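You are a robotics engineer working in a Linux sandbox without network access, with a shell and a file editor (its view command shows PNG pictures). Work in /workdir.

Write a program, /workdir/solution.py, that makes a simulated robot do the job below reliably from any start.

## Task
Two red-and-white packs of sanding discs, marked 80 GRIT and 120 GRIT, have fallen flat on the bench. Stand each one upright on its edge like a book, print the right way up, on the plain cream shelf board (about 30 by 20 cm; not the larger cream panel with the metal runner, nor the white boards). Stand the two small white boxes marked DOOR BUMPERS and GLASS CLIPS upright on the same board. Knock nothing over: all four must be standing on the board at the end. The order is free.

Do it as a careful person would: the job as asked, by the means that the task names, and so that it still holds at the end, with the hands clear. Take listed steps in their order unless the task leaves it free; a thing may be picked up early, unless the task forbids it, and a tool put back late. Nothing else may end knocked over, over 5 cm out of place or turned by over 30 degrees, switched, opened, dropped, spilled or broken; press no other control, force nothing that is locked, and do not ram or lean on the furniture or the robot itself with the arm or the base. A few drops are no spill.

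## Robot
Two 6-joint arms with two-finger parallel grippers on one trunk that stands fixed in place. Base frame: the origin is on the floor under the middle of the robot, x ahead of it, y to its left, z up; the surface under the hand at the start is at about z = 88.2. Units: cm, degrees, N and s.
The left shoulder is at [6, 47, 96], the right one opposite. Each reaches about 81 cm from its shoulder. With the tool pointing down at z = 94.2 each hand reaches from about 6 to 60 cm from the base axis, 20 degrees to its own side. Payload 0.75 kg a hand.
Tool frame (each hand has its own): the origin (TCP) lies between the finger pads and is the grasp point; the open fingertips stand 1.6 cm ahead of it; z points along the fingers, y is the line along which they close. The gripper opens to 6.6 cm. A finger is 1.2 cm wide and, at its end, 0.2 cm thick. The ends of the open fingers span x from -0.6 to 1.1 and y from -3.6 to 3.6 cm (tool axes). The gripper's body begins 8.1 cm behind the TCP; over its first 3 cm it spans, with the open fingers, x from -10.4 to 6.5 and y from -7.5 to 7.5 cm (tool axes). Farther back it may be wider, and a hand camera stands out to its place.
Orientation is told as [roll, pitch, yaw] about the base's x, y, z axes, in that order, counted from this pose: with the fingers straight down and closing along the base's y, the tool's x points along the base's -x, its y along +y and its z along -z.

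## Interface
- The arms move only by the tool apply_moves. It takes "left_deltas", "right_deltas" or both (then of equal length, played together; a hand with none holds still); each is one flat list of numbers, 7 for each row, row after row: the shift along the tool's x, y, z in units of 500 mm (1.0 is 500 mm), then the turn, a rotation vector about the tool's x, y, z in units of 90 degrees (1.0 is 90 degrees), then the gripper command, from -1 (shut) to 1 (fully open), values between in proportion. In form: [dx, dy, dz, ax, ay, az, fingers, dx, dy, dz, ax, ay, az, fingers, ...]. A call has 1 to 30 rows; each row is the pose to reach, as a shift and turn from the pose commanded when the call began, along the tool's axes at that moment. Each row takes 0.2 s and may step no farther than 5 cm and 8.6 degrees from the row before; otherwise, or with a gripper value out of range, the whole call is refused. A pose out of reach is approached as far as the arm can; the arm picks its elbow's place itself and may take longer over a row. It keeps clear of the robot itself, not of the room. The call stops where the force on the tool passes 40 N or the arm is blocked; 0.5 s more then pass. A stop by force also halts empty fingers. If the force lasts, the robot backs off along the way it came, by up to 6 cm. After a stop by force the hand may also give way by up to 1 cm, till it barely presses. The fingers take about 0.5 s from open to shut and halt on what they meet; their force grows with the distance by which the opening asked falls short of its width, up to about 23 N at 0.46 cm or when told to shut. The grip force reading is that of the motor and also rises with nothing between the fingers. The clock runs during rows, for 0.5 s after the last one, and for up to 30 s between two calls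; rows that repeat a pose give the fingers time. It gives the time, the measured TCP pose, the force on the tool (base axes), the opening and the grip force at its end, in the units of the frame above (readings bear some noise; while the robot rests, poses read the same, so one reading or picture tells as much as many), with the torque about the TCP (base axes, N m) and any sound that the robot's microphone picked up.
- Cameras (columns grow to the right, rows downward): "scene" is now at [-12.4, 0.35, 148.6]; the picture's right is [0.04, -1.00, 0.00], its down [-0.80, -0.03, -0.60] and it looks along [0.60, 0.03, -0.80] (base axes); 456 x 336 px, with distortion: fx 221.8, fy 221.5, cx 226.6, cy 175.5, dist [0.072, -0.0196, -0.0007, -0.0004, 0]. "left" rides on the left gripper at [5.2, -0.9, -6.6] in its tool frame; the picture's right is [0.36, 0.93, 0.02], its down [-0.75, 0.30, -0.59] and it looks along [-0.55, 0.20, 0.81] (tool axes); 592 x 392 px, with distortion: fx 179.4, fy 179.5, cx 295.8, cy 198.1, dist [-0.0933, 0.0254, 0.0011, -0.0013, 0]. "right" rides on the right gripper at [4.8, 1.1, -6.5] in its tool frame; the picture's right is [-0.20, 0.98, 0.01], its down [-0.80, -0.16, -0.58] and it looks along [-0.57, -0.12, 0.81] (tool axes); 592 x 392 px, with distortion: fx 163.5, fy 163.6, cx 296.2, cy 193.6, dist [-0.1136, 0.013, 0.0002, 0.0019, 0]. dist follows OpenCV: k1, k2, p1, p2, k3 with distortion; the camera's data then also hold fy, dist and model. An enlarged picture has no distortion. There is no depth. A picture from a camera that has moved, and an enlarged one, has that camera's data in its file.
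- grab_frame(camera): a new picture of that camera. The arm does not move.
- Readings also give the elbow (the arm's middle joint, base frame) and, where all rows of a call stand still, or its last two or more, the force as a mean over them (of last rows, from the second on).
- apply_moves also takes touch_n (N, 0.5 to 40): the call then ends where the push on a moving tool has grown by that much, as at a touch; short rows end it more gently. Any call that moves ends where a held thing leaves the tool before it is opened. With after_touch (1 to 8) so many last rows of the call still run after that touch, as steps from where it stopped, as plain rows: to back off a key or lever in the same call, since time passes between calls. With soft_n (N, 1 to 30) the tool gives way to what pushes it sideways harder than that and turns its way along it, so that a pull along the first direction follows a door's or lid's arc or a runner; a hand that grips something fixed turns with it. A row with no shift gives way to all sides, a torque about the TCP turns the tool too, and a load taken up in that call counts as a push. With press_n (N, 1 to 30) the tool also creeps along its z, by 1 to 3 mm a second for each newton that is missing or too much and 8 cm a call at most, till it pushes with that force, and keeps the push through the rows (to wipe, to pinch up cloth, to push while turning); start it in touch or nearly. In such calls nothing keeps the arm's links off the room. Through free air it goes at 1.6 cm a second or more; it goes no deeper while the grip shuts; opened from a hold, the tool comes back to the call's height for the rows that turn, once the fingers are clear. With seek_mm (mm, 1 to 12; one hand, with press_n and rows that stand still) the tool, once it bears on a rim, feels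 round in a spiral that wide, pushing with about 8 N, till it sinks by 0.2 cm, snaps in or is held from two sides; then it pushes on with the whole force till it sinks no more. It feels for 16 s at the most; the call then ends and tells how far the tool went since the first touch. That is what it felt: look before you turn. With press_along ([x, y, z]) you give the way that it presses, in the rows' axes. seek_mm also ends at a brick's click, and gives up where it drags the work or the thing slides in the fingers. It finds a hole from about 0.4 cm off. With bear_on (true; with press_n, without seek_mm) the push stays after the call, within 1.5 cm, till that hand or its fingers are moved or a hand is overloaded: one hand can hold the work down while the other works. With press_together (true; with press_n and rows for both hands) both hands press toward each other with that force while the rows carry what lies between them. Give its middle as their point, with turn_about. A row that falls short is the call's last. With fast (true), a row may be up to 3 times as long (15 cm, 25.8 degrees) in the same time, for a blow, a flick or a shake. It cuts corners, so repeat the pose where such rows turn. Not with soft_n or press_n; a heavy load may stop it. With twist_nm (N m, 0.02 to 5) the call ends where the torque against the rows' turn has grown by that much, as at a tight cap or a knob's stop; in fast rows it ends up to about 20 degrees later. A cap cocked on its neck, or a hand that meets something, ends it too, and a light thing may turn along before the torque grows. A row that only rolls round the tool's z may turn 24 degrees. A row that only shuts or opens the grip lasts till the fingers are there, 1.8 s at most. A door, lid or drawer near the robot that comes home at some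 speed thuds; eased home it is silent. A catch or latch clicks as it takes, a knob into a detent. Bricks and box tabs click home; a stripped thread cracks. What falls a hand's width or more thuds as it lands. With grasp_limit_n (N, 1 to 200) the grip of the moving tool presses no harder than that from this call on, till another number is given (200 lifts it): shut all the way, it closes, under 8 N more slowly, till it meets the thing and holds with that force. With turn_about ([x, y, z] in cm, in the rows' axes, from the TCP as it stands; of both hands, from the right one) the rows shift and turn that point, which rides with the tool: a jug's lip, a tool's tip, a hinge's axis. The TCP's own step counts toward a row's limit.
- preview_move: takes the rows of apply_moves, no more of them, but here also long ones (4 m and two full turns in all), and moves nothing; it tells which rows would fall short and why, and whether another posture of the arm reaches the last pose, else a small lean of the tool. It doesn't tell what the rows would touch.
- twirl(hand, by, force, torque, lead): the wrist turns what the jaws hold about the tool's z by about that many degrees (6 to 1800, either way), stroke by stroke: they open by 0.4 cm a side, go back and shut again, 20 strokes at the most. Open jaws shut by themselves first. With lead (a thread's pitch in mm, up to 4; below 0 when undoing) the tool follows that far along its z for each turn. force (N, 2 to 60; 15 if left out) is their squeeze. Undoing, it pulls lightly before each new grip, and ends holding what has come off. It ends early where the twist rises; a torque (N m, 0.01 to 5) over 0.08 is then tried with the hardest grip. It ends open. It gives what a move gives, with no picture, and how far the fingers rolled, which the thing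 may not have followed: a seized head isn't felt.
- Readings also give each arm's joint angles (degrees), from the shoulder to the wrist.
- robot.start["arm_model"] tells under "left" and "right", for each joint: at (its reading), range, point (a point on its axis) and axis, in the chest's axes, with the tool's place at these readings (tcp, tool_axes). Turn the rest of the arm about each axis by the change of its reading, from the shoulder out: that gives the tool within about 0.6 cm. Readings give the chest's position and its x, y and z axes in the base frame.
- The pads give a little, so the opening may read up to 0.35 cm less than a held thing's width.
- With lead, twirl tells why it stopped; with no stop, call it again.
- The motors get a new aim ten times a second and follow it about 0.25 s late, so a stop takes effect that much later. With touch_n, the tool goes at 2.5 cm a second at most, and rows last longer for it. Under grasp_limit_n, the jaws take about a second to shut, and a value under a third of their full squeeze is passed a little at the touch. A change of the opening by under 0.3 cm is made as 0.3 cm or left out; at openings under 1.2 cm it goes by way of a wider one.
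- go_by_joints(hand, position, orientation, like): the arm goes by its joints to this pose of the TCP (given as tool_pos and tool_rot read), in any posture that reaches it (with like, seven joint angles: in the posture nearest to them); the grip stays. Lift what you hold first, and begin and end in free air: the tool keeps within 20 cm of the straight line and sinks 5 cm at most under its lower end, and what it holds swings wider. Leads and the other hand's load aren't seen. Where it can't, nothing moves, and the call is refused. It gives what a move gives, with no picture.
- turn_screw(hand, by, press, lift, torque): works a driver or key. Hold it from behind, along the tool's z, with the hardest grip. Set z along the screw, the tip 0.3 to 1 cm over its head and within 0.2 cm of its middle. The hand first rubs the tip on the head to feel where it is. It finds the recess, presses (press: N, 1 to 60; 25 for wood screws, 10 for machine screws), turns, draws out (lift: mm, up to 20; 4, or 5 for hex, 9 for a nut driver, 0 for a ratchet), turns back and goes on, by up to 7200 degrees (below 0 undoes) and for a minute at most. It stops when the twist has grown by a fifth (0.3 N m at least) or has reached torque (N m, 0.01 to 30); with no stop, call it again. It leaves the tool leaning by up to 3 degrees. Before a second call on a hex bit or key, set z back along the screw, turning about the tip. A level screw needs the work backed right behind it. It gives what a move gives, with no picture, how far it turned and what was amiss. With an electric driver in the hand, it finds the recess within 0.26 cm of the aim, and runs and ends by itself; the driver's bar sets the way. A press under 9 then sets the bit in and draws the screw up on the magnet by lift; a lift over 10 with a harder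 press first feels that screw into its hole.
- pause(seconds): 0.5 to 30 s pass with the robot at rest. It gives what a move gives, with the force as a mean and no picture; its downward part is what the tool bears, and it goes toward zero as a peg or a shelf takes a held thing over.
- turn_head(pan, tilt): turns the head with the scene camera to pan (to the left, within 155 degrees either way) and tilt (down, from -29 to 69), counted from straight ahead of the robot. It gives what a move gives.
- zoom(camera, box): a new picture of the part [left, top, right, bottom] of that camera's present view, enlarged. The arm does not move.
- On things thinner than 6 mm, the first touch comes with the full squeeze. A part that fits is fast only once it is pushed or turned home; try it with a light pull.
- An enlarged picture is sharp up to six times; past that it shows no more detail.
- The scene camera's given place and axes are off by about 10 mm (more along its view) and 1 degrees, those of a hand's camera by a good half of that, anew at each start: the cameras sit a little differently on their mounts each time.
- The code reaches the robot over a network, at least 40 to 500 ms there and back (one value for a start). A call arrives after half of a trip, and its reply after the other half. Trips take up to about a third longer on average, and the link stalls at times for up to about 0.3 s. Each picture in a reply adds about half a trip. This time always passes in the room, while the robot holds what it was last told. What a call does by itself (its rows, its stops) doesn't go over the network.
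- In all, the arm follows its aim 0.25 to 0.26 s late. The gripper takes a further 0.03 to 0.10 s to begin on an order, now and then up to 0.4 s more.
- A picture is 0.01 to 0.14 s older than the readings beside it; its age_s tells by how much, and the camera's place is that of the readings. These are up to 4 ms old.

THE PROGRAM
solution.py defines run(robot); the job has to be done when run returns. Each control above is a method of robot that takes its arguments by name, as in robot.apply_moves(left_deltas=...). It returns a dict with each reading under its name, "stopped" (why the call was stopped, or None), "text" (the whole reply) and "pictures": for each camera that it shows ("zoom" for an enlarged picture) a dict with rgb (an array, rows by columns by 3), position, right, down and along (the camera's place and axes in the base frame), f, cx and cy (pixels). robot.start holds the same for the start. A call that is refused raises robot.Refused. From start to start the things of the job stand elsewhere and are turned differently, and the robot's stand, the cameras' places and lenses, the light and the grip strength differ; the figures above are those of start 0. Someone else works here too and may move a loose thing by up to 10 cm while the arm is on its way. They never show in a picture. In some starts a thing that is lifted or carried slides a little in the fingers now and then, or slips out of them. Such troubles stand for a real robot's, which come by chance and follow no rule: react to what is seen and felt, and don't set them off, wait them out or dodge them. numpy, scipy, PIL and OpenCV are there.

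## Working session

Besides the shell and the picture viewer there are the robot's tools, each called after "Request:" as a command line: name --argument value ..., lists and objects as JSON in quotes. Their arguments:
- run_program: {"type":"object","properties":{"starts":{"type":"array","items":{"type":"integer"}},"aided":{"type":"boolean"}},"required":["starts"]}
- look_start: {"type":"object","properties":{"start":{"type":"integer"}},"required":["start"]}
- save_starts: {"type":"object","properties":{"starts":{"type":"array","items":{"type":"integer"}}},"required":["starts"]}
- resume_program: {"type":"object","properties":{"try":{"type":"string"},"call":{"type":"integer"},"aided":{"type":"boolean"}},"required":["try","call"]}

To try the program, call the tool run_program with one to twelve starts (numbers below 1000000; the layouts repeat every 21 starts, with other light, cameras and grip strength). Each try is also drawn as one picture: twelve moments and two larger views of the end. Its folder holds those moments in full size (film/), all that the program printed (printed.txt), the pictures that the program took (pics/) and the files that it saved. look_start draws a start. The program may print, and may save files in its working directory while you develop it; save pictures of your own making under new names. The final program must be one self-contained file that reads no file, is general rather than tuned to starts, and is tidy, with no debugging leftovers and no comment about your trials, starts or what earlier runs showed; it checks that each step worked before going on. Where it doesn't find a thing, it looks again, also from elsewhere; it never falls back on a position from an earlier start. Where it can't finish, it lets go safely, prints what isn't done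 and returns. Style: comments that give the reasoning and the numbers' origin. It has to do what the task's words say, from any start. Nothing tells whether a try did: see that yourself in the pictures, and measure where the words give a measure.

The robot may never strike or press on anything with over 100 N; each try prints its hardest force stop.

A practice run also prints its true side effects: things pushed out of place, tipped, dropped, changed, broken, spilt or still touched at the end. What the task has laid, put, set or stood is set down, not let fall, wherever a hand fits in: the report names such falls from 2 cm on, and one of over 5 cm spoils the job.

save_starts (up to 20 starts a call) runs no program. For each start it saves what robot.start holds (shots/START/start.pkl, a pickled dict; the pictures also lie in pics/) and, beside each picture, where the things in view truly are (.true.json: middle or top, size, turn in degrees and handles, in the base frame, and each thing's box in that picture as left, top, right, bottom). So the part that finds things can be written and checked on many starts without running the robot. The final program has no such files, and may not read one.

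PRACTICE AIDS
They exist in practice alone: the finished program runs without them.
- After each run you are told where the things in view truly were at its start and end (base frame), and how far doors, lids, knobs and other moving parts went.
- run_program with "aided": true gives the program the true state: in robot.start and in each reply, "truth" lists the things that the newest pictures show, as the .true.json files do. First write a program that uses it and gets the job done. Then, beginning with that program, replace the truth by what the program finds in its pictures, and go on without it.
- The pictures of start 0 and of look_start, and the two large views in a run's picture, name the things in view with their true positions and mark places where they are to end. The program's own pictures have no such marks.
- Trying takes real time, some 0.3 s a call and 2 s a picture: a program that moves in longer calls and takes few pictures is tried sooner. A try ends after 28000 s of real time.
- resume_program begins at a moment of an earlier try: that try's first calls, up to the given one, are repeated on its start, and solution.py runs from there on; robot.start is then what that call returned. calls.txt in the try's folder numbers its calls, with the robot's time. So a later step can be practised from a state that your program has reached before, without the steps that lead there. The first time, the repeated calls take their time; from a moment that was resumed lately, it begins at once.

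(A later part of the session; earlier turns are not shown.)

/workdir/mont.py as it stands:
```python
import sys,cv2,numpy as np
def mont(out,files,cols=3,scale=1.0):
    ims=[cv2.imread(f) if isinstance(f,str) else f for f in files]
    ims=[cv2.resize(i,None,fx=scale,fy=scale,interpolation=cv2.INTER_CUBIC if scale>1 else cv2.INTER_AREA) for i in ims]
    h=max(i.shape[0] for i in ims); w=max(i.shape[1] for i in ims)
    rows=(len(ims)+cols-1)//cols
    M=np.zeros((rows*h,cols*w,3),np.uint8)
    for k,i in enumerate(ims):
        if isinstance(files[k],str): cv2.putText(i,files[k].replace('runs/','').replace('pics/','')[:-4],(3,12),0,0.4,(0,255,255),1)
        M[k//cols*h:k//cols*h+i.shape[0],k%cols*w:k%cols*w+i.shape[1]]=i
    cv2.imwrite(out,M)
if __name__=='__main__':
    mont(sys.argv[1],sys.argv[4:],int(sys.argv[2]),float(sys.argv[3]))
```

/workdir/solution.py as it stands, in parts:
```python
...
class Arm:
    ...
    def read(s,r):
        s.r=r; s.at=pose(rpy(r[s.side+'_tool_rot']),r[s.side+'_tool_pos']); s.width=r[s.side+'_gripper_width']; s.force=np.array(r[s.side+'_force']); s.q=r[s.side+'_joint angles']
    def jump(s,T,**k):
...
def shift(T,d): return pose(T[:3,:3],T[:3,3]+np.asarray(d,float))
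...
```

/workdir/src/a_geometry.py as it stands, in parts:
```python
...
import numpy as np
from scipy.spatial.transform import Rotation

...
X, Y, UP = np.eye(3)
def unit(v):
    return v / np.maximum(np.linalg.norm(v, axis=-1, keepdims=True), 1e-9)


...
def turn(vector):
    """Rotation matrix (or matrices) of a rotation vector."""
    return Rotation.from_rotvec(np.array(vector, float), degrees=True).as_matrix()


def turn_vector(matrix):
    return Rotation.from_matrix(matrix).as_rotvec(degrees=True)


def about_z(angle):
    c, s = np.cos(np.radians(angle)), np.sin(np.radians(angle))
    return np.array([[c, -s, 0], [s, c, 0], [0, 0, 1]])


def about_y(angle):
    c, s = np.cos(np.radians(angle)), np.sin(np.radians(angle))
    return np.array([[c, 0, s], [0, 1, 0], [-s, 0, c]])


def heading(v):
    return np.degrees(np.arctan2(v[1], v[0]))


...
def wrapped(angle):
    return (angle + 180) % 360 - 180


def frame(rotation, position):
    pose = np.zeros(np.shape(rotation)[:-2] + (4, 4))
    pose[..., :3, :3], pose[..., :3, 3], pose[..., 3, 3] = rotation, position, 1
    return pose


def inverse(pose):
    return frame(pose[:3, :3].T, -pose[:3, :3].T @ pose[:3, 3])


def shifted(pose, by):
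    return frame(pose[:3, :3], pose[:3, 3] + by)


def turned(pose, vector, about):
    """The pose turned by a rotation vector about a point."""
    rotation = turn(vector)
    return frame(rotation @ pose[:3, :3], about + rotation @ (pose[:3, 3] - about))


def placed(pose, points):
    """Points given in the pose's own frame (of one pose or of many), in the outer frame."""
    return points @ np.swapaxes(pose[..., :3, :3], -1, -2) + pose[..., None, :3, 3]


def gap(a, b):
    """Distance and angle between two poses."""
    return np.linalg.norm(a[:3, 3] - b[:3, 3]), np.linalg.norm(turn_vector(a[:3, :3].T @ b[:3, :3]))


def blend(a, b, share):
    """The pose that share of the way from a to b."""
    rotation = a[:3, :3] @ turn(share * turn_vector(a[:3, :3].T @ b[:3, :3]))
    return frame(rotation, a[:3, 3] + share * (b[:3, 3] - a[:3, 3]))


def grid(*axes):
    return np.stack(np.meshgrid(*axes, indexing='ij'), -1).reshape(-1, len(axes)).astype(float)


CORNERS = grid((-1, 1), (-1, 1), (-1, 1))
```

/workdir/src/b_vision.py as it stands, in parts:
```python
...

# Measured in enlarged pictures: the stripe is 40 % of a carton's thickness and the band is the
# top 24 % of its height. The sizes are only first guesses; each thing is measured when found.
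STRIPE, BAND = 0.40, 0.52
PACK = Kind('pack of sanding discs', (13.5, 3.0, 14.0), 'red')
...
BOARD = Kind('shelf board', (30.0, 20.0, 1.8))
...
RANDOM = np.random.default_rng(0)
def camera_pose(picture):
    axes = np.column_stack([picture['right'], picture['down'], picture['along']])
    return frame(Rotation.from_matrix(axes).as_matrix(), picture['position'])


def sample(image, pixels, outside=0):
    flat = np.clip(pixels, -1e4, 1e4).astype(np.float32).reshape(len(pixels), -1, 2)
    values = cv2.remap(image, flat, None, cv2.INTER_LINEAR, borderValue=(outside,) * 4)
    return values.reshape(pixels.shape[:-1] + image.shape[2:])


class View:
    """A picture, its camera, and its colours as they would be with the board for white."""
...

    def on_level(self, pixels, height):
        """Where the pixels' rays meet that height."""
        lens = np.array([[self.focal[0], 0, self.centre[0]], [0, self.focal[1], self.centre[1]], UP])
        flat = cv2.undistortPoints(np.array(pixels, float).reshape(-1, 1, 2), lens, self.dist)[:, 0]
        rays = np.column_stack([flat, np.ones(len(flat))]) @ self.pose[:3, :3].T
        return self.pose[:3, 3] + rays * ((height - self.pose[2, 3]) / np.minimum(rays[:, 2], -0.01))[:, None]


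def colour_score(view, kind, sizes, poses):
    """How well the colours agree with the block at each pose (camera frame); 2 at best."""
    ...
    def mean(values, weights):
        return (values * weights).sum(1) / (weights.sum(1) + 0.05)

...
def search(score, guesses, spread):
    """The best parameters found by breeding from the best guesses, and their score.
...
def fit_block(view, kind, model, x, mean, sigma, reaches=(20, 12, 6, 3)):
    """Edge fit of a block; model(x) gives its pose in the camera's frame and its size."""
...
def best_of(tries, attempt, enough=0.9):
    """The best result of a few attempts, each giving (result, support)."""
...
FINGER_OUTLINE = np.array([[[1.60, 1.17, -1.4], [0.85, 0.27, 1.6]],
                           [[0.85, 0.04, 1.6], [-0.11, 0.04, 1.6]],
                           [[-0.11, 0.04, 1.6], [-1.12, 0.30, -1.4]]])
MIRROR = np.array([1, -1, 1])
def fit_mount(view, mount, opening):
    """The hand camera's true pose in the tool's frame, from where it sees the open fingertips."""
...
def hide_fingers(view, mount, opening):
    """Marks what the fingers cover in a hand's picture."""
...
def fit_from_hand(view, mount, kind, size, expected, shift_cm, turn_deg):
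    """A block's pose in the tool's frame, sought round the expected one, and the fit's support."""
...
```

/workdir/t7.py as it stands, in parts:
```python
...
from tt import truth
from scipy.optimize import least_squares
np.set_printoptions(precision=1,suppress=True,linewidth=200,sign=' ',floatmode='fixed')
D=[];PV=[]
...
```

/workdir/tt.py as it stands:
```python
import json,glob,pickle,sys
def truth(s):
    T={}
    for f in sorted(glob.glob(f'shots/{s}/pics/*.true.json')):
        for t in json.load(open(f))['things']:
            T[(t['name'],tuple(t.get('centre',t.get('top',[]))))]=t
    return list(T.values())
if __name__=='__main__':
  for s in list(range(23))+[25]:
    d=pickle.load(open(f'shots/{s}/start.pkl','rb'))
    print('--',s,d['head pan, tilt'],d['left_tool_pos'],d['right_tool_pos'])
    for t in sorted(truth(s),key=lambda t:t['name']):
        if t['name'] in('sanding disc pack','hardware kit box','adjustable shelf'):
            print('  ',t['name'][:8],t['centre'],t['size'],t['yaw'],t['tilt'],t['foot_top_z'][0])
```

```bash
cd /workdir; sed -i 's/the stripe is 40 %/the stripe is 38 %/; s/STRIPE, BAND = 0.40, 0.52/STRIPE, BAND = 0.38, 0.52/' src/b_vision.py
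cat > src/c_arm.py <<'E'
# ----------------------------------------------------------------------------------------------
# The arms. Ways are planned in joint angles, so that every row is known to be within reach.
# Joints here are waist, shoulder, elbow, forearm roll, wrist pitch and wrist roll, all counted
# in the right arm's sense.
# ----------------------------------------------------------------------------------------------

# From robot.start["arm_model"]: the distances between the joints, and the upper arm's crank.
UPPER_ARM, FOREARM, HAND, CRANK = 30.59, 30.0, 19.97, 11.25
# The joints' ranges, cut short of the stretched elbow and the straight wrist, where a small
# step of the tool needs a large one of the joints.
LOWEST = np.array([-175, -104, 20, -175, 5, -175])
HIGHEST = np.array([175, 70, 172, 175, 126, 175])
FINGERS_DOWN = np.diag([-1.0, 1.0, -1.0])
FULL_OPENING = 6.6
PAD = np.array([0.35, 0, 0])        # the middle of the pads, from FINGER_OUTLINE
TIP = np.array([0.35, 0, 1.6])


class Trouble(Exception):
    """A step didn't work out; the thing has to be looked at afresh."""


def forward(joints):
    """The tool's pose, counted from the shoulder."""
    waist, shoulder, elbow, roll, pitch, twist = joints
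    upper, fore = about_z(waist) @ about_y(shoulder + CRANK), about_z(waist) @ about_y(shoulder + elbow)
    tool = fore @ about_z(roll) @ about_y(pitch) @ about_z(twist)
    return frame(tool, UPPER_ARM * upper[:, 2] + FOREARM * fore[:, 2] + HAND * tool[:, 2])


def backward(pose):
    """Joint angles for one pose or many, counted from the shoulder; stretched if out of reach."""
    def acos(value):
        return np.degrees(np.arccos(np.clip(value, -1, 1)))

    def atan(y, x):
        return np.degrees(np.arctan2(y, x))

    wrist = pose[..., :3, 3] - HAND * pose[..., :3, 2]
    span = np.linalg.norm(wrist, axis=-1)
    waist = atan(wrist[..., 1], wrist[..., 0])
    shoulder = (acos(wrist[..., 2] / span) - CRANK
                - acos((UPPER_ARM ** 2 + span ** 2 - FOREARM ** 2) / (2 * UPPER_ARM * span)))
    elbow = acos((span ** 2 - UPPER_ARM ** 2 - FOREARM ** 2) / (2 * UPPER_ARM * FOREARM)) + CRANK
    fore = turn(np.multiply.outer(waist, UP)) @ turn(np.multiply.outer(shoulder + elbow, Y))
    rest = np.swapaxes(fore, -1, -2) @ pose[..., :3, :3]
    return np.stack([waist, shoulder, elbow, atan(rest[..., 1, 2], rest[..., 0, 2]),
                     acos(rest[..., 2, 2]), atan(rest[..., 2, 1], -rest[..., 2, 0])], -1)


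def leeway(joints):
    """Degrees to the nearest joint limit; below 0 if out of reach."""
    return np.minimum(joints - LOWEST, HIGHEST - joints).min(-1)


def block_points(low, high, step=2.5):
    return grid(*[np.linspace(a, b, int(np.ceil((b - a) / step)) + 1) for a, b in zip(low, high)])


# The hand's bulk in tool axes, from the robot's description and from pictures of it: the rail
# that carries the fingers, the bracket on its back and the wrist.
HAND_PARTS = [block_points((-3.2, -7.5, -12), (3.2, 7.5, -8.1)),
              block_points((-10.4, -2.6, -14), (-3.2, 2.6, -8.1)),
              block_points((-3.3, -3.3, -23), (3.3, 3.3, -12), 4)]
# A finger is a wedge: (z, half its width, inner face, outer face), y counted from the pad.
FINGER = np.array([(PAD[0] + side * half, y, z) for side in (-1, 0, 1) for z, half, *faces in
                   ((1.6, 0.5, 0, 0.3), (0, 0.95, 0.15, 0.75), (-2, 1.55, 0.35, 1.4),
                    (-4.5, 2.4, 0.6, 2.4), (-8, 2.4, 0.6, 2.4)) for y in faces])


class Arm:
    """One arm. Poses given to it are true ones, in the frame of the scene camera's survey.

    The readings are off by a fixed angle in each joint, and the survey by a shift. Both are
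    learned from what the hand's camera sees.
    """

    def __init__(self, robot, side):
        self.robot, self.side = robot, side
        self.sign = 1 if side == 'left' else -1
        start = robot.start
        self.shoulder = np.add(start['chest position'], start['arm_model'][side]['point'][1])
        self.bias, self.offset, self.sightings = np.zeros(6), np.zeros(3), []
        self.read(start)
        self.aim, self.asked = self.joints, FULL_OPENING
        self.mount = inverse(self.pose) @ camera_pose(start['pictures'][side])
        self.white = None

    def read(self, reply):
        rotation = Rotation.from_euler('xyz', reply[self.side + '_tool_rot'], degrees=True).as_matrix()
        self.joints = backward(frame(rotation @ FINGERS_DOWN, reply[self.side + '_tool_pos'] - self.shoulder))
        self.opening = reply[self.side + '_gripper_width']
        self.force = np.array(reply[self.side + '_force'])

    def pose_at(self, joints):
        return shifted(forward(joints + self.bias), self.shoulder + self.offset)

    def joints_for(self, pose):
        return backward(frame(pose[..., :3, :3], pose[..., :3, 3] - self.shoulder - self.offset)) - self.bias

    @property
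    def pose(self):
        return self.pose_at(self.joints)

    def learn(self, true_pose):
        """Takes in that the tool is truly at this pose now."""
        self.sightings.append((self.joints, true_pose))
        sigma = np.array([1.2, 0.7, 0.7, 3, 2.5, 4, 1.5, 1.5, 1.5])     # biases, then the shift

        def misfit(x):
            self.bias, self.offset = np.split(x * sigma, [6])
            errors = [x]
            for joints, seen in self.sightings:
                pose = self.pose_at(joints)
                trust = 2 if seen is true_pose else 1
                errors += [trust * (pose - seen)[:3, 3] / 0.4,
                           trust * turn_vector(pose[:3, :3] @ seen[:3, :3].T) / 1.4]
            return np.concatenate(errors)

        misfit(least_squares(misfit, np.r_[self.bias, self.offset] / sigma, ftol=1e-3).x)
        self.offset += (true_pose - self.pose)[:3, 3]       # exact here, where it is needed next

    def hand_parts(self, opening):
        finger = FINGER + opening / 2 * Y
        camera = placed(self.mount, CORNERS * 0.9 - 0.8 * UP)     # a small cube behind its lens
        return [finger, finger * MIRROR, camera] + HAND_PARTS

    def parts(self, joints, opening):
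        """Points of the hand's and the arm's parts, each part roughly convex."""
        tool = self.pose_at(joints)
        shoulder, wrist = self.shoulder + self.offset, tool[:3, 3] - HAND * tool[:3, 2]
        elbow = shoulder + UPPER_ARM * (about_z(joints[0]) @ about_y(joints[1] + CRANK))[:, 2]
        links = [(np.linspace(a, b, 7)[:, None] + 2.6 * CORNERS).reshape(-1, 3)
                 for a, b in ((wrist, elbow), (elbow, shoulder))]
        return [placed(tool, part) for part in self.hand_parts(opening)] + links

    def look(self):
        picture = self.robot.grab_frame(camera=self.side)['pictures'][self.side]
        view = View(picture, self.pose @ self.mount, self.white)
        hide_fingers(view, self.mount, self.opening)
        return view

    def play(self, rows, **options):
        """One call of apply_moves through these joint angles. Returns why it stopped, or None."""
        origin, numbers = inverse(forward(self.aim)), []
        for joints in rows:
            step = origin @ forward(joints)
            numbers += [*step[:3, 3] / 50, *turn_vector(step[:3, :3]) / 90, 2 * self.asked / FULL_OPENING - 1]
        reply = self.robot.apply_moves(**{self.side + '_deltas': [float(n) for n in numbers]}, **options)
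        self.read(reply)
        self.aim = self.joints if reply['stopped'] else rows[-1]    # a stop resets the command
        return reply['stopped']

    def follow(self, way, pace=3.0, **options):
        """Moves through a list of joint angles, at `pace` cm a row or less."""
        way = [self.aim, *way]
        fine = np.vstack([np.linspace(a, b, int(abs(b - a).max() / 2) + 2) for a, b in zip(way, way[1:])])
        poses = [forward(joints) for joints in fine]
        cm, degrees = np.transpose([gap(a, b) for a, b in zip(poses, poses[1:])])
        swing = min(7.8, 2.6 * pace)        # a row may turn the tool by 8.6 degrees at most
        effort = np.max([cm / pace, degrees / swing, abs(np.diff(fine, axis=0))[:, :3].max(1) / (0.7 * swing),
                         abs(np.diff(fine, axis=0))[:, 3:].max(1) / (1.2 * swing)], axis=0)
        done = np.r_[0, np.cumsum(effort)]
        steps = np.r_[0.5, np.ones(max(0, int(np.ceil(done[-1] - 1)))), 0.5]     # ease in and out
        marks = np.cumsum(steps) / steps.sum() * done[-1]
        rows = np.column_stack([np.interp(marks, done, column) for column in fine.T])
        for first in range(0, len(rows), 30):
            stopped = self.play(rows[first:first + 30], **options)
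            if stopped:
                return stopped
        return None

    def line(self, *poses):
        """Joint angles along straight lines through these poses."""
        steps = [blend(a, b, share) for a, b in zip(poses, poses[1:])
                 for share in np.linspace(0, 1, int(max(gap(a, b)[0], gap(a, b)[1] / 4)) + 2)[1:]]
        return self.joints_for(np.array(steps))

    def grip(self, opening):
        self.asked = opening
        self.play([self.aim] * 3)


E
cat > src/d_bench.py <<'E'
# ----------------------------------------------------------------------------------------------
# The bench, as the scene camera sees it.
# ----------------------------------------------------------------------------------------------

# The ways in which a carton can rest.
UPRIGHT, FLAT, ON_SIDE, ON_HEAD = np.eye(3), turn(90 * X), turn(90 * Y), turn(180 * X)


class Thing:
    def __init__(self, kind, size, pose):
        self.kind, self.size, self.pose = kind, size, pose

    @property
    def middle(self):
        return self.pose[:3, 3]

    @property
    def corners(self):
        return placed(self.pose, CORNERS * self.size / 2)

    def distance(self, points):
        """Of the points from its surface; below 0 inside."""
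        beyond = abs(placed(inverse(self.pose), points)) - self.size / 2
        return np.linalg.norm(np.maximum(beyond, 0), axis=-1) + np.minimum(beyond.max(-1), 0)


def resting(spots, rest, size, level):
    """The pose of a block that rests on a level at (x, y, yaw); of one such spot or of many."""
    height = level + abs(rest[2]) @ np.transpose(size) / 2
    return frame(turn(spots[..., 2:3] * UP) @ rest, spots[..., :3] * (1, 1, 0) + np.multiply.outer(height, UP))


class Bench:
    """The board, the bench's height and front edge, and the cartons."""

    def __init__(self, robot, arms):
        self.robot, self.arms = robot, arms
        self.correction, self.white, self.things = np.eye(4), None, []
        self.face(0, 48)

    def face(self, pan, tilt):
        self.robot.turn_head(pan=pan, tilt=tilt)
        self.whole = self.view_of(self.robot.grab_frame(camera='scene')['pictures']['scene'])

    def view_of(self, picture):
        view = View(picture, camera_pose(picture) @ self.correction, self.white)
        self.white = view.white
        for arm in self.arms:
            for part in arm.parts(arm.joints, arm.opening):
                view.hide(part)
        return view

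    def close_up(self, point, radius):
        """An enlarged picture that shows so many cm round a point."""
        rows, columns = self.whole.clear.shape
        depth = placed(inverse(self.whole.pose), point[None])[0, 2]
        half = min(self.whole.focal[1] * radius / depth, rows / 2 - 1) * np.array([columns / rows, 1])
        centre = np.clip(self.whole.pixels(point[None])[0], half, (columns, rows) - half - 1)
        box = [int(n) for n in (*centre - half, *centre + half)]
        return self.view_of(self.robot.zoom(camera='scene', box=box)['pictures']['zoom'])

    def overview(self):
        """All of the bench that the arms reach."""
        return self.close_up(self.whole.on_level([self.whole.centre], 88)[0], 45)

    def find_board(self, overview):
        """Finds the board, and from its known size the camera's tilt and the bench's height."""
        def rough_score(spots):
            poses = inverse(overview.pose) @ resting(spots, UPRIGHT, BOARD.size, 88)
            return colour_score(overview, BOARD, BOARD.size, poses)

        def camera(x):
            return turned(view.pose, (x[4], x[5], 0), view.pose[:3, 3])

        def model(x):
            return inverse(camera(x)) @ resting(x, UPRIGHT, BOARD.size, x[3]), BOARD.size

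        spots = grid(np.arange(25, 70, 2.5), np.arange(-35, 36, 2.5), np.arange(0, 180, 15))
        for _ in range(3):
            spot, _ = search(rough_score, spots, (1.5, 1.5, 8))
            view = self.close_up(np.r_[spot[:2], 89], 19)
            guess = np.r_[spot, 88, 0, 0]
            x, support = best_of(4, lambda: fit_block(view, BOARD, model, guess, guess, (5, 5, 10, 1.5, 1, 1)))
            # The larger panel fits only as a board that is much nearer than the bench can be.
            if support > 0.8 and abs(x[3] - 88) < 6 and abs(x[4:]).max() < 3.5:
                self.correction = self.correction @ inverse(view.pose) @ camera(x)
                self.whole.pose = overview.pose = camera(x)
                self.level, self.shelf = x[3], x[3] + BOARD.size[2]
                self.board = Thing(BOARD, BOARD.size, resting(x, UPRIGHT, BOARD.size, x[3]))
                return True
            spots = spots[np.linalg.norm(spots[:, :2] - spot[:2], axis=1) > 12]
        return False

    def find_edge(self, overview):
        """The front edge is the line where the lit top gives way to the shaded front."""
        along = np.arange(-50, 50, 1.0)

        def step(lines):
            points = np.stack(np.broadcast_arrays(lines[:, :1] + lines[:, 1:] * along, along, self.level), -1)
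            front, top, farther = (np.exp(sample(overview.light, overview.pixels(points + d * X), -9))
                                   for d in (-0.35, 0.35, 2.0))
            return (np.clip(top - front, -0.3, 0.3) * (np.minimum(top, farther) > 0.35)).mean(1)

        lines = grid(np.arange(10, self.board.corners[:, 0].min() + 4, 0.5), np.arange(-0.25, 0.25, 0.0125))
        (x, slope), contrast = search(step, lines, (0.3, 0.007))
        self.edge, self.outward = np.array([x, 0, self.level]), unit(np.array([-1, slope, 0]))
        return contrast > 0.08

    def overhang(self, points):
        return (points - self.edge) @ self.outward

    def rough_place(self, view, kind, size, rest, level):
        """The spot (x, y, yaw, scale) that best suits the ink in view, and its score."""
        ink = np.argwhere(cv2.blur(view.ink[kind.ink] * view.clear, (2, 2)) > 0.5)[:, ::-1]
        ground = view.on_level(ink, level + size[2] / 2) if len(ink) else np.zeros((0, 3))
        ink = ink[(ground[:, 0] < 92) & (abs(ground[:, 1]) < 65) & (self.overhang(ground) < 16)]
        if len(ink) < 5:
            return None, -1.0

        # Each guess lays some inked spot of the carton on some inked pixel. Pixels in a large
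        # patch are drawn less often, so that a small patch gets its turn too.
        cells = ink // 16 @ (1, 1000)
        _, cell, count = np.unique(cells, return_inverse=True, return_counts=True)
        pixels = RANDOM.choice(ink, 3000, p=count[cell] ** -0.5 / (count[cell] ** -0.5).sum())
        spots = np.c_[np.zeros((3000, 2)), RANDOM.uniform(0, 360, 3000), np.ones(3000)]
        inked = RANDOM.choice(kind.spot[kind.spot_ink], 3000) * size / 2
        inked = placed(resting(spots, rest, size, level), inked[:, None])[:, 0]
        spots[:, :2] = (view.on_level(pixels, inked[:, 2]) - inked)[:, :2]

        def score(spots):
            sizes = spots[:, 3:] * size
            poses = inverse(view.pose) @ resting(spots, rest, sizes, level)
            return colour_score(view, kind, sizes, poses) - 10 * (spots[:, 3] - 1) ** 2

        return search(score, spots, (1, 1, 8, 0.02))

    def exact_place(self, view, kind, size, rest, level, measure):
        """The carton that rests so in this view, and the fit's support."""
        def model(x):
            sized = size * (1 + x[3] + x[4:])
            return inverse(view.pose) @ resting(x, rest, sized, level), sized

        spot, score = self.rough_place(view, kind, size, rest, level)
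        if score < 0.6:
            return None, 0.0
        # Sizes vary by some percent, mostly all together; a pack's thickness varies by itself.
        loose = np.array([0.06, 0.01, 0.05 if kind is PACK else 0.01, 0.01]) * (1 if measure else 0.01)
        guess = np.r_[spot[:3], np.zeros(4)]
        x, support = fit_block(view, kind, model, guess, guess, np.r_[3, 3, 10, loose])
        pose, sized = model(x)
        looks_right = colour_score(view, kind, sized, pose[None])[0] > 0.8
        return Thing(kind, sized if measure else size, view.pose @ pose), support * looks_right

    def find(self, kind, known=None, overview=None):
        """Searches the whole bench for a known thing, or for one more of this kind."""
        size = kind.size if known is None else known.size
        rests = (UPRIGHT, FLAT, ON_SIDE, ON_HEAD)
        others = [thing for thing in self.things if thing is not known]
        overview = overview or self.overview()
        for other in others:
            overview.hide(other.corners)
        for _ in range(3):
            places = [(*self.rough_place(overview, kind, size, rest, self.level), rest) for rest in rests]
            spot, score, rest = max(places, key=lambda place: place[1])
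            if score < 0.6:
                break
            rough = Thing(kind, size, resting(spot, rest, size, self.level))
            view = self.close_up(rough.middle, 13)
            for other in others:
                if other.kind is kind or other.middle[0] < rough.middle[0]:
                    view.hide(other.corners)
            levels = [self.level] + [self.shelf] * int(self.board.distance(rough.corners).min() < 1)
            thing, support = max((self.exact_place(view, kind, size, rest, level, known is None)
                                  for rest in rests for level in levels), key=lambda found: found[1])
            if support > 0.7:
                return thing
            overview.hide(rough.corners)
        return None


E
python3 - <<'E'
s=open('/workdir/src/b_vision.py').read()
s=s.replace('''    def on_level(self''','''    def hide(self, points):
        """Marks what a convex body covers."""
        pixels = np.clip(self.pixels(points), -3000, 3000).astype(np.int32)
        cv2.fillConvexPoly(self.clear, cv2.convexHull(pixels), 0)

    def on_level(self''')
open('/workdir/src/b_vision.py','w').write(s)
s=open('/workdir/src/a_geometry.py').read()
s=s.replace("from scipy.spatial","from scipy.optimize import least_squares\nfrom scipy.spatial")
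open('/workdir/src/a_geometry.py','w').write(s)
E
cat > dev/spy.py <<'E'
import pickle, sys, traceback
np.set_printoptions(precision=2,suppress=True,linewidth=200)
LOG=open('log.txt','w')
def log(*a): print(*a,file=LOG,flush=True)
class Spy:
    def __init__(s,robot):
        s.robot=robot; s.start=robot.start; s.Refused=robot.Refused; s.calls=[]; s.truth=robot.start.get('truth',[])
    def __getattr__(s,name):
        def f(**k):
            r=getattr(s.robot,name)(**k); fr=sys._getframe(1); arm=fr.f_locals.get('self'); rows=fr.f_locals.get('rows')
            s.calls.append(dict(name=name,args=k,reply=r,side=getattr(arm,'side',None),rows=np.array(rows) if name=='apply_moves' else None,before=getattr(arm,'joints',None),aim=getattr(arm,'aim',None),
              state={a:np.copy(getattr(arm,a)) for a in ('bias','offset','mount','white','correction') if hasattr(arm,a)},
              stack=[x.name for x in traceback.extract_stack()[6:-1]]))
            if r.get('truth'): s.truth=r['truth']
            odd=[k for k in r if k not in s.start and not any(w in k for w in ('allow a turn','mean force','taken','times;','stops so far'))]
            if r['stopped'] or odd: log('  #',len(s.calls),name,r['stopped'],[(k,r[k]) for k in odd if not (r['stopped'] and k in r['stopped'])])
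            return r
        return f
    def true(s,kind,p):
        T=[t for t in s.truth if ('disc' if kind is PACK else 'kit') in t['name']]
        if not T: return None
        t=min(T,key=lambda t:np.linalg.norm(p-t['centre'])); return t['centre'],t['yaw'],t['tilt']
    def save(s): pickle.dump((s.start,s.calls),open('calls.pkl','wb'))
E
cat > dev/exp1.py <<'E'
def go(arm,pose,pace=2,n=2,tag='',**k):
    st=arm.follow(arm.line(arm.pose_at(arm.aim),pose),pace,**k); q=arm.joints_for(pose); e=[gap(arm.pose,pose)]
    for _ in range(n):
        if st or gap(arm.pose,pose)[0]<.15: break
        arm.follow([arm.aim+q-arm.joints]); e.append(gap(arm.pose,pose))
    log(tag,len(arm.robot.calls),'miss',np.array(e).T,(arm.pose-pose)[:3,3],'F',arm.force,'w',arm.opening) if n else log(tag,len(arm.robot.calls),(arm.pose-pose)[:3,3],'F',arm.force,'w',arm.opening)
def sight(arm,t,cm=1.5,deg=4):
    P,q=fit_from_hand(arm.look(),arm.mount,t.kind,t.size,inverse(arm.pose)@t.pose,cm,deg); T=t.pose@inverse(P)
    log('sight',round(q,2),(T-arm.pose)[:3,3],turn_vector(T[:3,:3]@arm.pose[:3,:3].T))
    if q>.7 and gap(T,arm.pose)[0]<3.5: arm.learn(T)
def park(arm):
    q=np.array([15*arm.sign,-15,85,0,110,0.])
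    arm.follow([np.r_[arm.aim[0],q[1:]],q],4.5)
    P=shifted(forward(q),arm.shoulder)
    arm.read(arm.robot.go_by_joints(hand=arm.side,position=P[:3,3].tolist(),orientation=Rotation.from_matrix(P[:3,:3]@FINGERS_DOWN).as_euler('xyz',degrees=True).tolist())); arm.aim=q
def run(robot):
    robot=Spy(robot)
    try: work(robot)
    finally: robot.save()
def work(robot):
    arms=[Arm(robot,s) for s in('left','right')]
    for a in arms:
        p=robot.start['pictures'][a.side]; v=View(p,camera_pose(p)); a.white=v.white; a.mount,q=fit_mount(v,a.mount,a.opening); park(a)
    B=Bench(robot,arms); ov=B.overview(); log(B.find_board(ov),B.find_edge(ov),B.edge,B.outward)
    for k in (PACK,PACK): B.things.append(B.find(k,None,ov))
    for a in arms:
        t=max(B.things,key=lambda t:t.middle[1]*a.sign)
        def again():
            v=B.close_up(t.middle,13); n,q=B.exact_place(v,PACK,t.size,FLAT,B.level,False)
            if q>.6: t.pose=n.pose
            log('pack',round(q,2),t.middle,heading(-t.pose[:3,2]),'overhang',B.overhang(t.middle+t.pose[:3,2]*t.size[2]/2),robot.true(PACK,t.middle))
        again()
        d=-t.pose[:3,2]; h=heading(d); R=about_z(h)@FINGERS_DOWN
        tip=t.middle+UP*t.size[1]/2+1.5*d
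        P=frame(R,tip-R@TIP)
        a.follow([a.joints_for(shifted(P,12*UP))],4); go(a,shifted(P,3*UP),n=0); again(); sight(a,t)
        tip=t.middle+UP*t.size[1]/2+1.5*d; P=frame(R,tip-R@TIP)
        go(a,shifted(P,1*UP),tag='above')
        go(a,shifted(P,-.3*UP),1,n=0,tag='press'); go(a,shifted(P,-1*UP),1,n=0,tag='press')
        need=4-B.overhang(t.middle+t.pose[:3,2]*t.size[2]/2)
        go(a,shifted(P,-1*UP+need*B.outward),.8,n=0,tag='drag')
        go(a,shifted(P,12*UP+need*B.outward),n=0)
        def grasp(depth):
            d=-t.pose[:3,2]; R=about_z(heading(d))@about_y(12)@about_z(a.sign*25)@about_y(90)@about_z(-a.sign*90)
            return frame(R,t.middle-d*(t.size[2]/2-depth)-R@TIP)
        a.follow([a.joints_for(shifted(grasp(-2-need),9*UP))],4); again()
        go(a,shifted(grasp(-2.5),5*UP),n=0); sight(a,t); go(a,grasp(-1.5),tag='before')
        oh=B.overhang(t.middle+t.pose[:3,2]*t.size[2]/2)
        if oh<1.5: continue
        go(a,grasp(oh-.5),1,tag='in'); a.look(); B.close_up(t.middle,13)
        a.grip(0); log('grip',a.opening,a.force); B.close_up(t.middle,13); log(robot.true(PACK,t.middle))
        ax=np.cross(UP,-t.pose[:3,2]); G=a.pose; foot=t.middle-t.pose[:3,2]*t.size[2]/2-UP*t.size[1]/2
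        G0=turned(G,-12*ax,G[:3,3])
        a.follow(a.line(G,*[shifted(turned(G0,ax*k,foot),UP*min(2.5,k/10)) for k in range(15,91,15)]),2)
        B.close_up(a.pose[:3,3]-5*UP,14); a.look(); log('up',a.opening,a.force,robot.true(PACK,t.middle))
        hold=inverse(G0)@t.pose
        spot=B.board.middle+a.sign*8*Y; hd=heading(spot-a.shoulder)
        U=turned(G0,ax*90,foot); U=turned(U,UP*wrapped(hd-heading(U[:3,2])),U[:3,3]); U=shifted(U,np.r_[spot[:2],B.shelf+t.size[2]/2]-(U@hold)[:3,3])
        log('joints',a.aim,a.joints_for(shifted(U,3*UP)))
        if leeway(a.joints_for(shifted(U,3*UP)))>0:
            A=a.pose_at(a.aim); mid=turned(A,UP*-a.sign*70,A[:3,3]); way=a.line(A,shifted(mid,UP),shifted(U,2*UP)); log('leeway',leeway(way).min())
            a.follow(way,2); B.close_up(a.pose[:3,3]-5*UP,14); log('carried',a.opening,a.force,robot.true(PACK,a.pose[:3,3]))
            sight(a,B.board,1,2)
        else: U=turned(G0,ax*90,foot)
        for z in (1,0.5,0,-.5,-1): go(a,shifted(U,z*UP),.7,n=0,tag='down')
        B.close_up(a.pose[:3,3]-5*UP,14); log(robot.true(PACK,a.pose[:3,3]))
        a.grip(6.6); go(a,shifted(U,-6*U[:3,2]+2*UP),n=0); B.close_up(a.pose[:3,3]-5*UP,14); log(robot.true(PACK,a.pose[:3,3])); park(a)
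E
cat src/[a-d]_*.py dev/spy.py dev/exp1.py > solution.py
```

```text
(no output)
```

Request:
run_program --starts '[0,5,7]' --aided true

```text
start 0: the program ran to its end; ended at 169 s after 99 calls; force stops 0; side effects: disc pack broken; disc pack broken; disc pack is still touched; picture: runs/009_start0/film.png
truly, at the start (base frame, cm): sanding disc pack middle [27.4, 27.3, 89.8], turned -73.0 degrees; adjustable shelf middle [38.8, -1.0, 89.1], turned 95.0 degrees; sanding disc pack middle [28.4, -27.9, 89.8], turned -88.0 degrees; hardware kit box middle [43.8, -24.6, 94.1], turned -91.0 degrees; hardware kit box middle [57.2, 21.5, 94.1], turned -32.0 degrees; hinge mounting plate middle [60.5, -5.6, 90.3], slid to -0.0 (shut 0.0, open 1.2); impact driver direction switch middle [64.6, -39.3, 111.3], turned to -25.0 degrees (shut -25.0, open 25.0); impact driver middle [69.1, -38.4, 101.8], turned 12.0 degrees; cabinet side panel middle [68.7, -10.2, 89.1], turned -88.0 degrees; impact driver trigger middle [68.7, -38.5, 103.0], slid to -0.0 (shut 0.0, open 0.8)
truly, at the end (base frame, cm): 
truly, parts that move: hinge mounting plate slides from 0 (shut) to 12 (open) mm: -0 at the start, -0 to -0 on the way, -0 at the end; impact driver direction switch turns from -25 (shut) to 25 (open) degrees: -25 at the start, -25 to -25 on the way, -25 at the end; impact driver trigger slides from 0 (shut) to 8 (open) mm: -0 at the start, -0 to -0 on the way, -0 at the end; cordless drill direction switch turns from -25 (shut) to 25 (open) degrees: -25 at the start, -25 to -25 on the way, -25 at the end; cordless drill trigger slides from 0 (shut) to 8 (open) mm: -0 at the start, -0 to -0 on the way, -0 at the end

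start 5: the program ran to its end; ended at 170 s after 103 calls; force stops 3, the hardest at 52 N; side effects: disc pack broken; picture: runs/009_start5/film.png
truly, at the start (base frame, cm): sanding disc pack middle [34.1, 33.1, 88.7], turned -95.0 degrees; adjustable shelf middle [42.4, 4.7, 88.0], turned -89.0 degrees; sanding disc pack middle [29.6, -20.7, 88.7], turned -95.0 degrees; hardware kit box middle [51.1, -30.0, 92.5], turned 161.0 degrees; hardware kit box middle [67.4, 24.9, 92.5], turned 41.0 degrees
truly, at the end (base frame, cm): 
truly, parts that move: impact driver direction switch turns from -25 (shut) to 25 (open) degrees: -25 at the start, -25 to -25 on the way, -25 at the end; cordless drill direction switch turns from -25 (shut) to 25 (open) degrees: -25 at the start, -25 to -25 on the way, -25 at the end; hinge mounting plate slides from 0 (shut) to 12 (open) mm: -0 at the start, -0 to -0 on the way, -0 at the end; front hinge plate screw slides from 0 (shut) to 12 (open) mm: 0 at the start, 0 to 0 on the way, 0 at the end; back hinge plate screw slides from 0 (shut) to 12 (open) mm: 0 at the start, 0 to 0 on the way, 0 at the end; right runner screw slides from 0 (shut) to 12 (open) mm: 0 at the start, 0 to 0 on the way, 0 at the end; drawer runner rail slides from 0 (shut) to 12 (open) mm: -0 at the start, -0 to -0 on the way, -0 at the end

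start 7: the program ran to its end; ended at 182 s after 104 calls; force stops 1, the hardest at 42 N; side effects: disc pack broken; picture: runs/009_start7/film.png
truly, at the start (base frame, cm): sanding disc pack middle [37.7, 36.5, 89.2], turned -96.0 degrees; adjustable shelf middle [40.3, 8.6, 88.5], turned -95.0 degrees; sanding disc pack middle [32.1, -17.2, 89.2], turned -96.0 degrees; hardware kit box middle [75.9, 24.5, 93.0], turned 3.0 degrees; hardware kit box middle [50.2, -14.1, 93.0], turned 167.0 degrees; hinge mounting plate middle [64.3, -3.3, 89.7], slid to -0.0 (shut 0.0, open 1.2)
truly, at the end (base frame, cm): sanding disc pack middle [35.8, 36.9, 89.2], turned -95.0 degrees; adjustable shelf middle [40.5, 9.3, 88.5], turned -95.0 degrees; sanding disc pack middle [30.8, 0.4, 90.9], turned 69.0 degrees; hardware kit box middle [75.9, 24.5, 93.0], turned 3.0 degrees; hardware kit box middle [50.2, -14.1, 93.0], turned 167.0 degrees; slab drawer front middle [40.4, -66.1, 88.6], turned -138.0 degrees; cabinet knob middle [54.2, -50.1, 88.9], turned -47.0 degrees; cabinet knob middle [58.7, -54.5, 88.9], turned -91.0 degrees; impact driver direction switch middle [66.6, -34.2, 110.7], turned to -25.0 degrees (shut -25.0, open 25.0); cordless drill direction switch middle [72.5, 61.1, 110.7], turned to -25.0 degrees (shut -25.0, open 25.0); impact driver middle [71.1, -33.9, 101.2], turned 4.0 degrees
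truly, parts that move: hinge mounting plate slides from 0 (shut) to 12 (open) mm: -0 at the start, -0 to -0 on the way, -0 at the end; cordless drill direction switch turns from -25 (shut) to 25 (open) degrees: -25 at the start, -25 to -25 on the way, -25 at the end; impact driver direction switch turns from -25 (shut) to 25 (open) degrees: -25 at the start, -25 to -25 on the way, -25 at the end; left runner screw slides from 0 (shut) to 12 (open) mm: 12 at the start, 12 to 12 on the way, 12 at the end; front hinge plate screw slides from 0 (shut) to 12 (open) mm: 0 at the start, 0 to 0 on the way, 0 at the end; back hinge plate screw slides from 0 (shut) to 12 (open) mm: 0 at the start, 0 to 0 on the way, 0 at the end; impact driver trigger slides from 0 (shut) to 8 (open) mm: -0 at the start, -0 to -0 on the way, -0 at the end
```

```bash
cd /workdir && ls && wc -l src/*.py dev/*.py
```

```text
dev
mont.py
pics
runs
shots
solution.py
src
start0
t1.py
t2.py
t3.py
t4.py
t5.py
t6.py
t7.py
tt.py
v
   95 src/a_geometry.py
  329 src/b_vision.py
  183 src/c_arm.py
  180 src/d_bench.py
   86 dev/base0.py
   10 dev/draw.py
   67 dev/exp1.py
   23 dev/spy.py
  973 total
```

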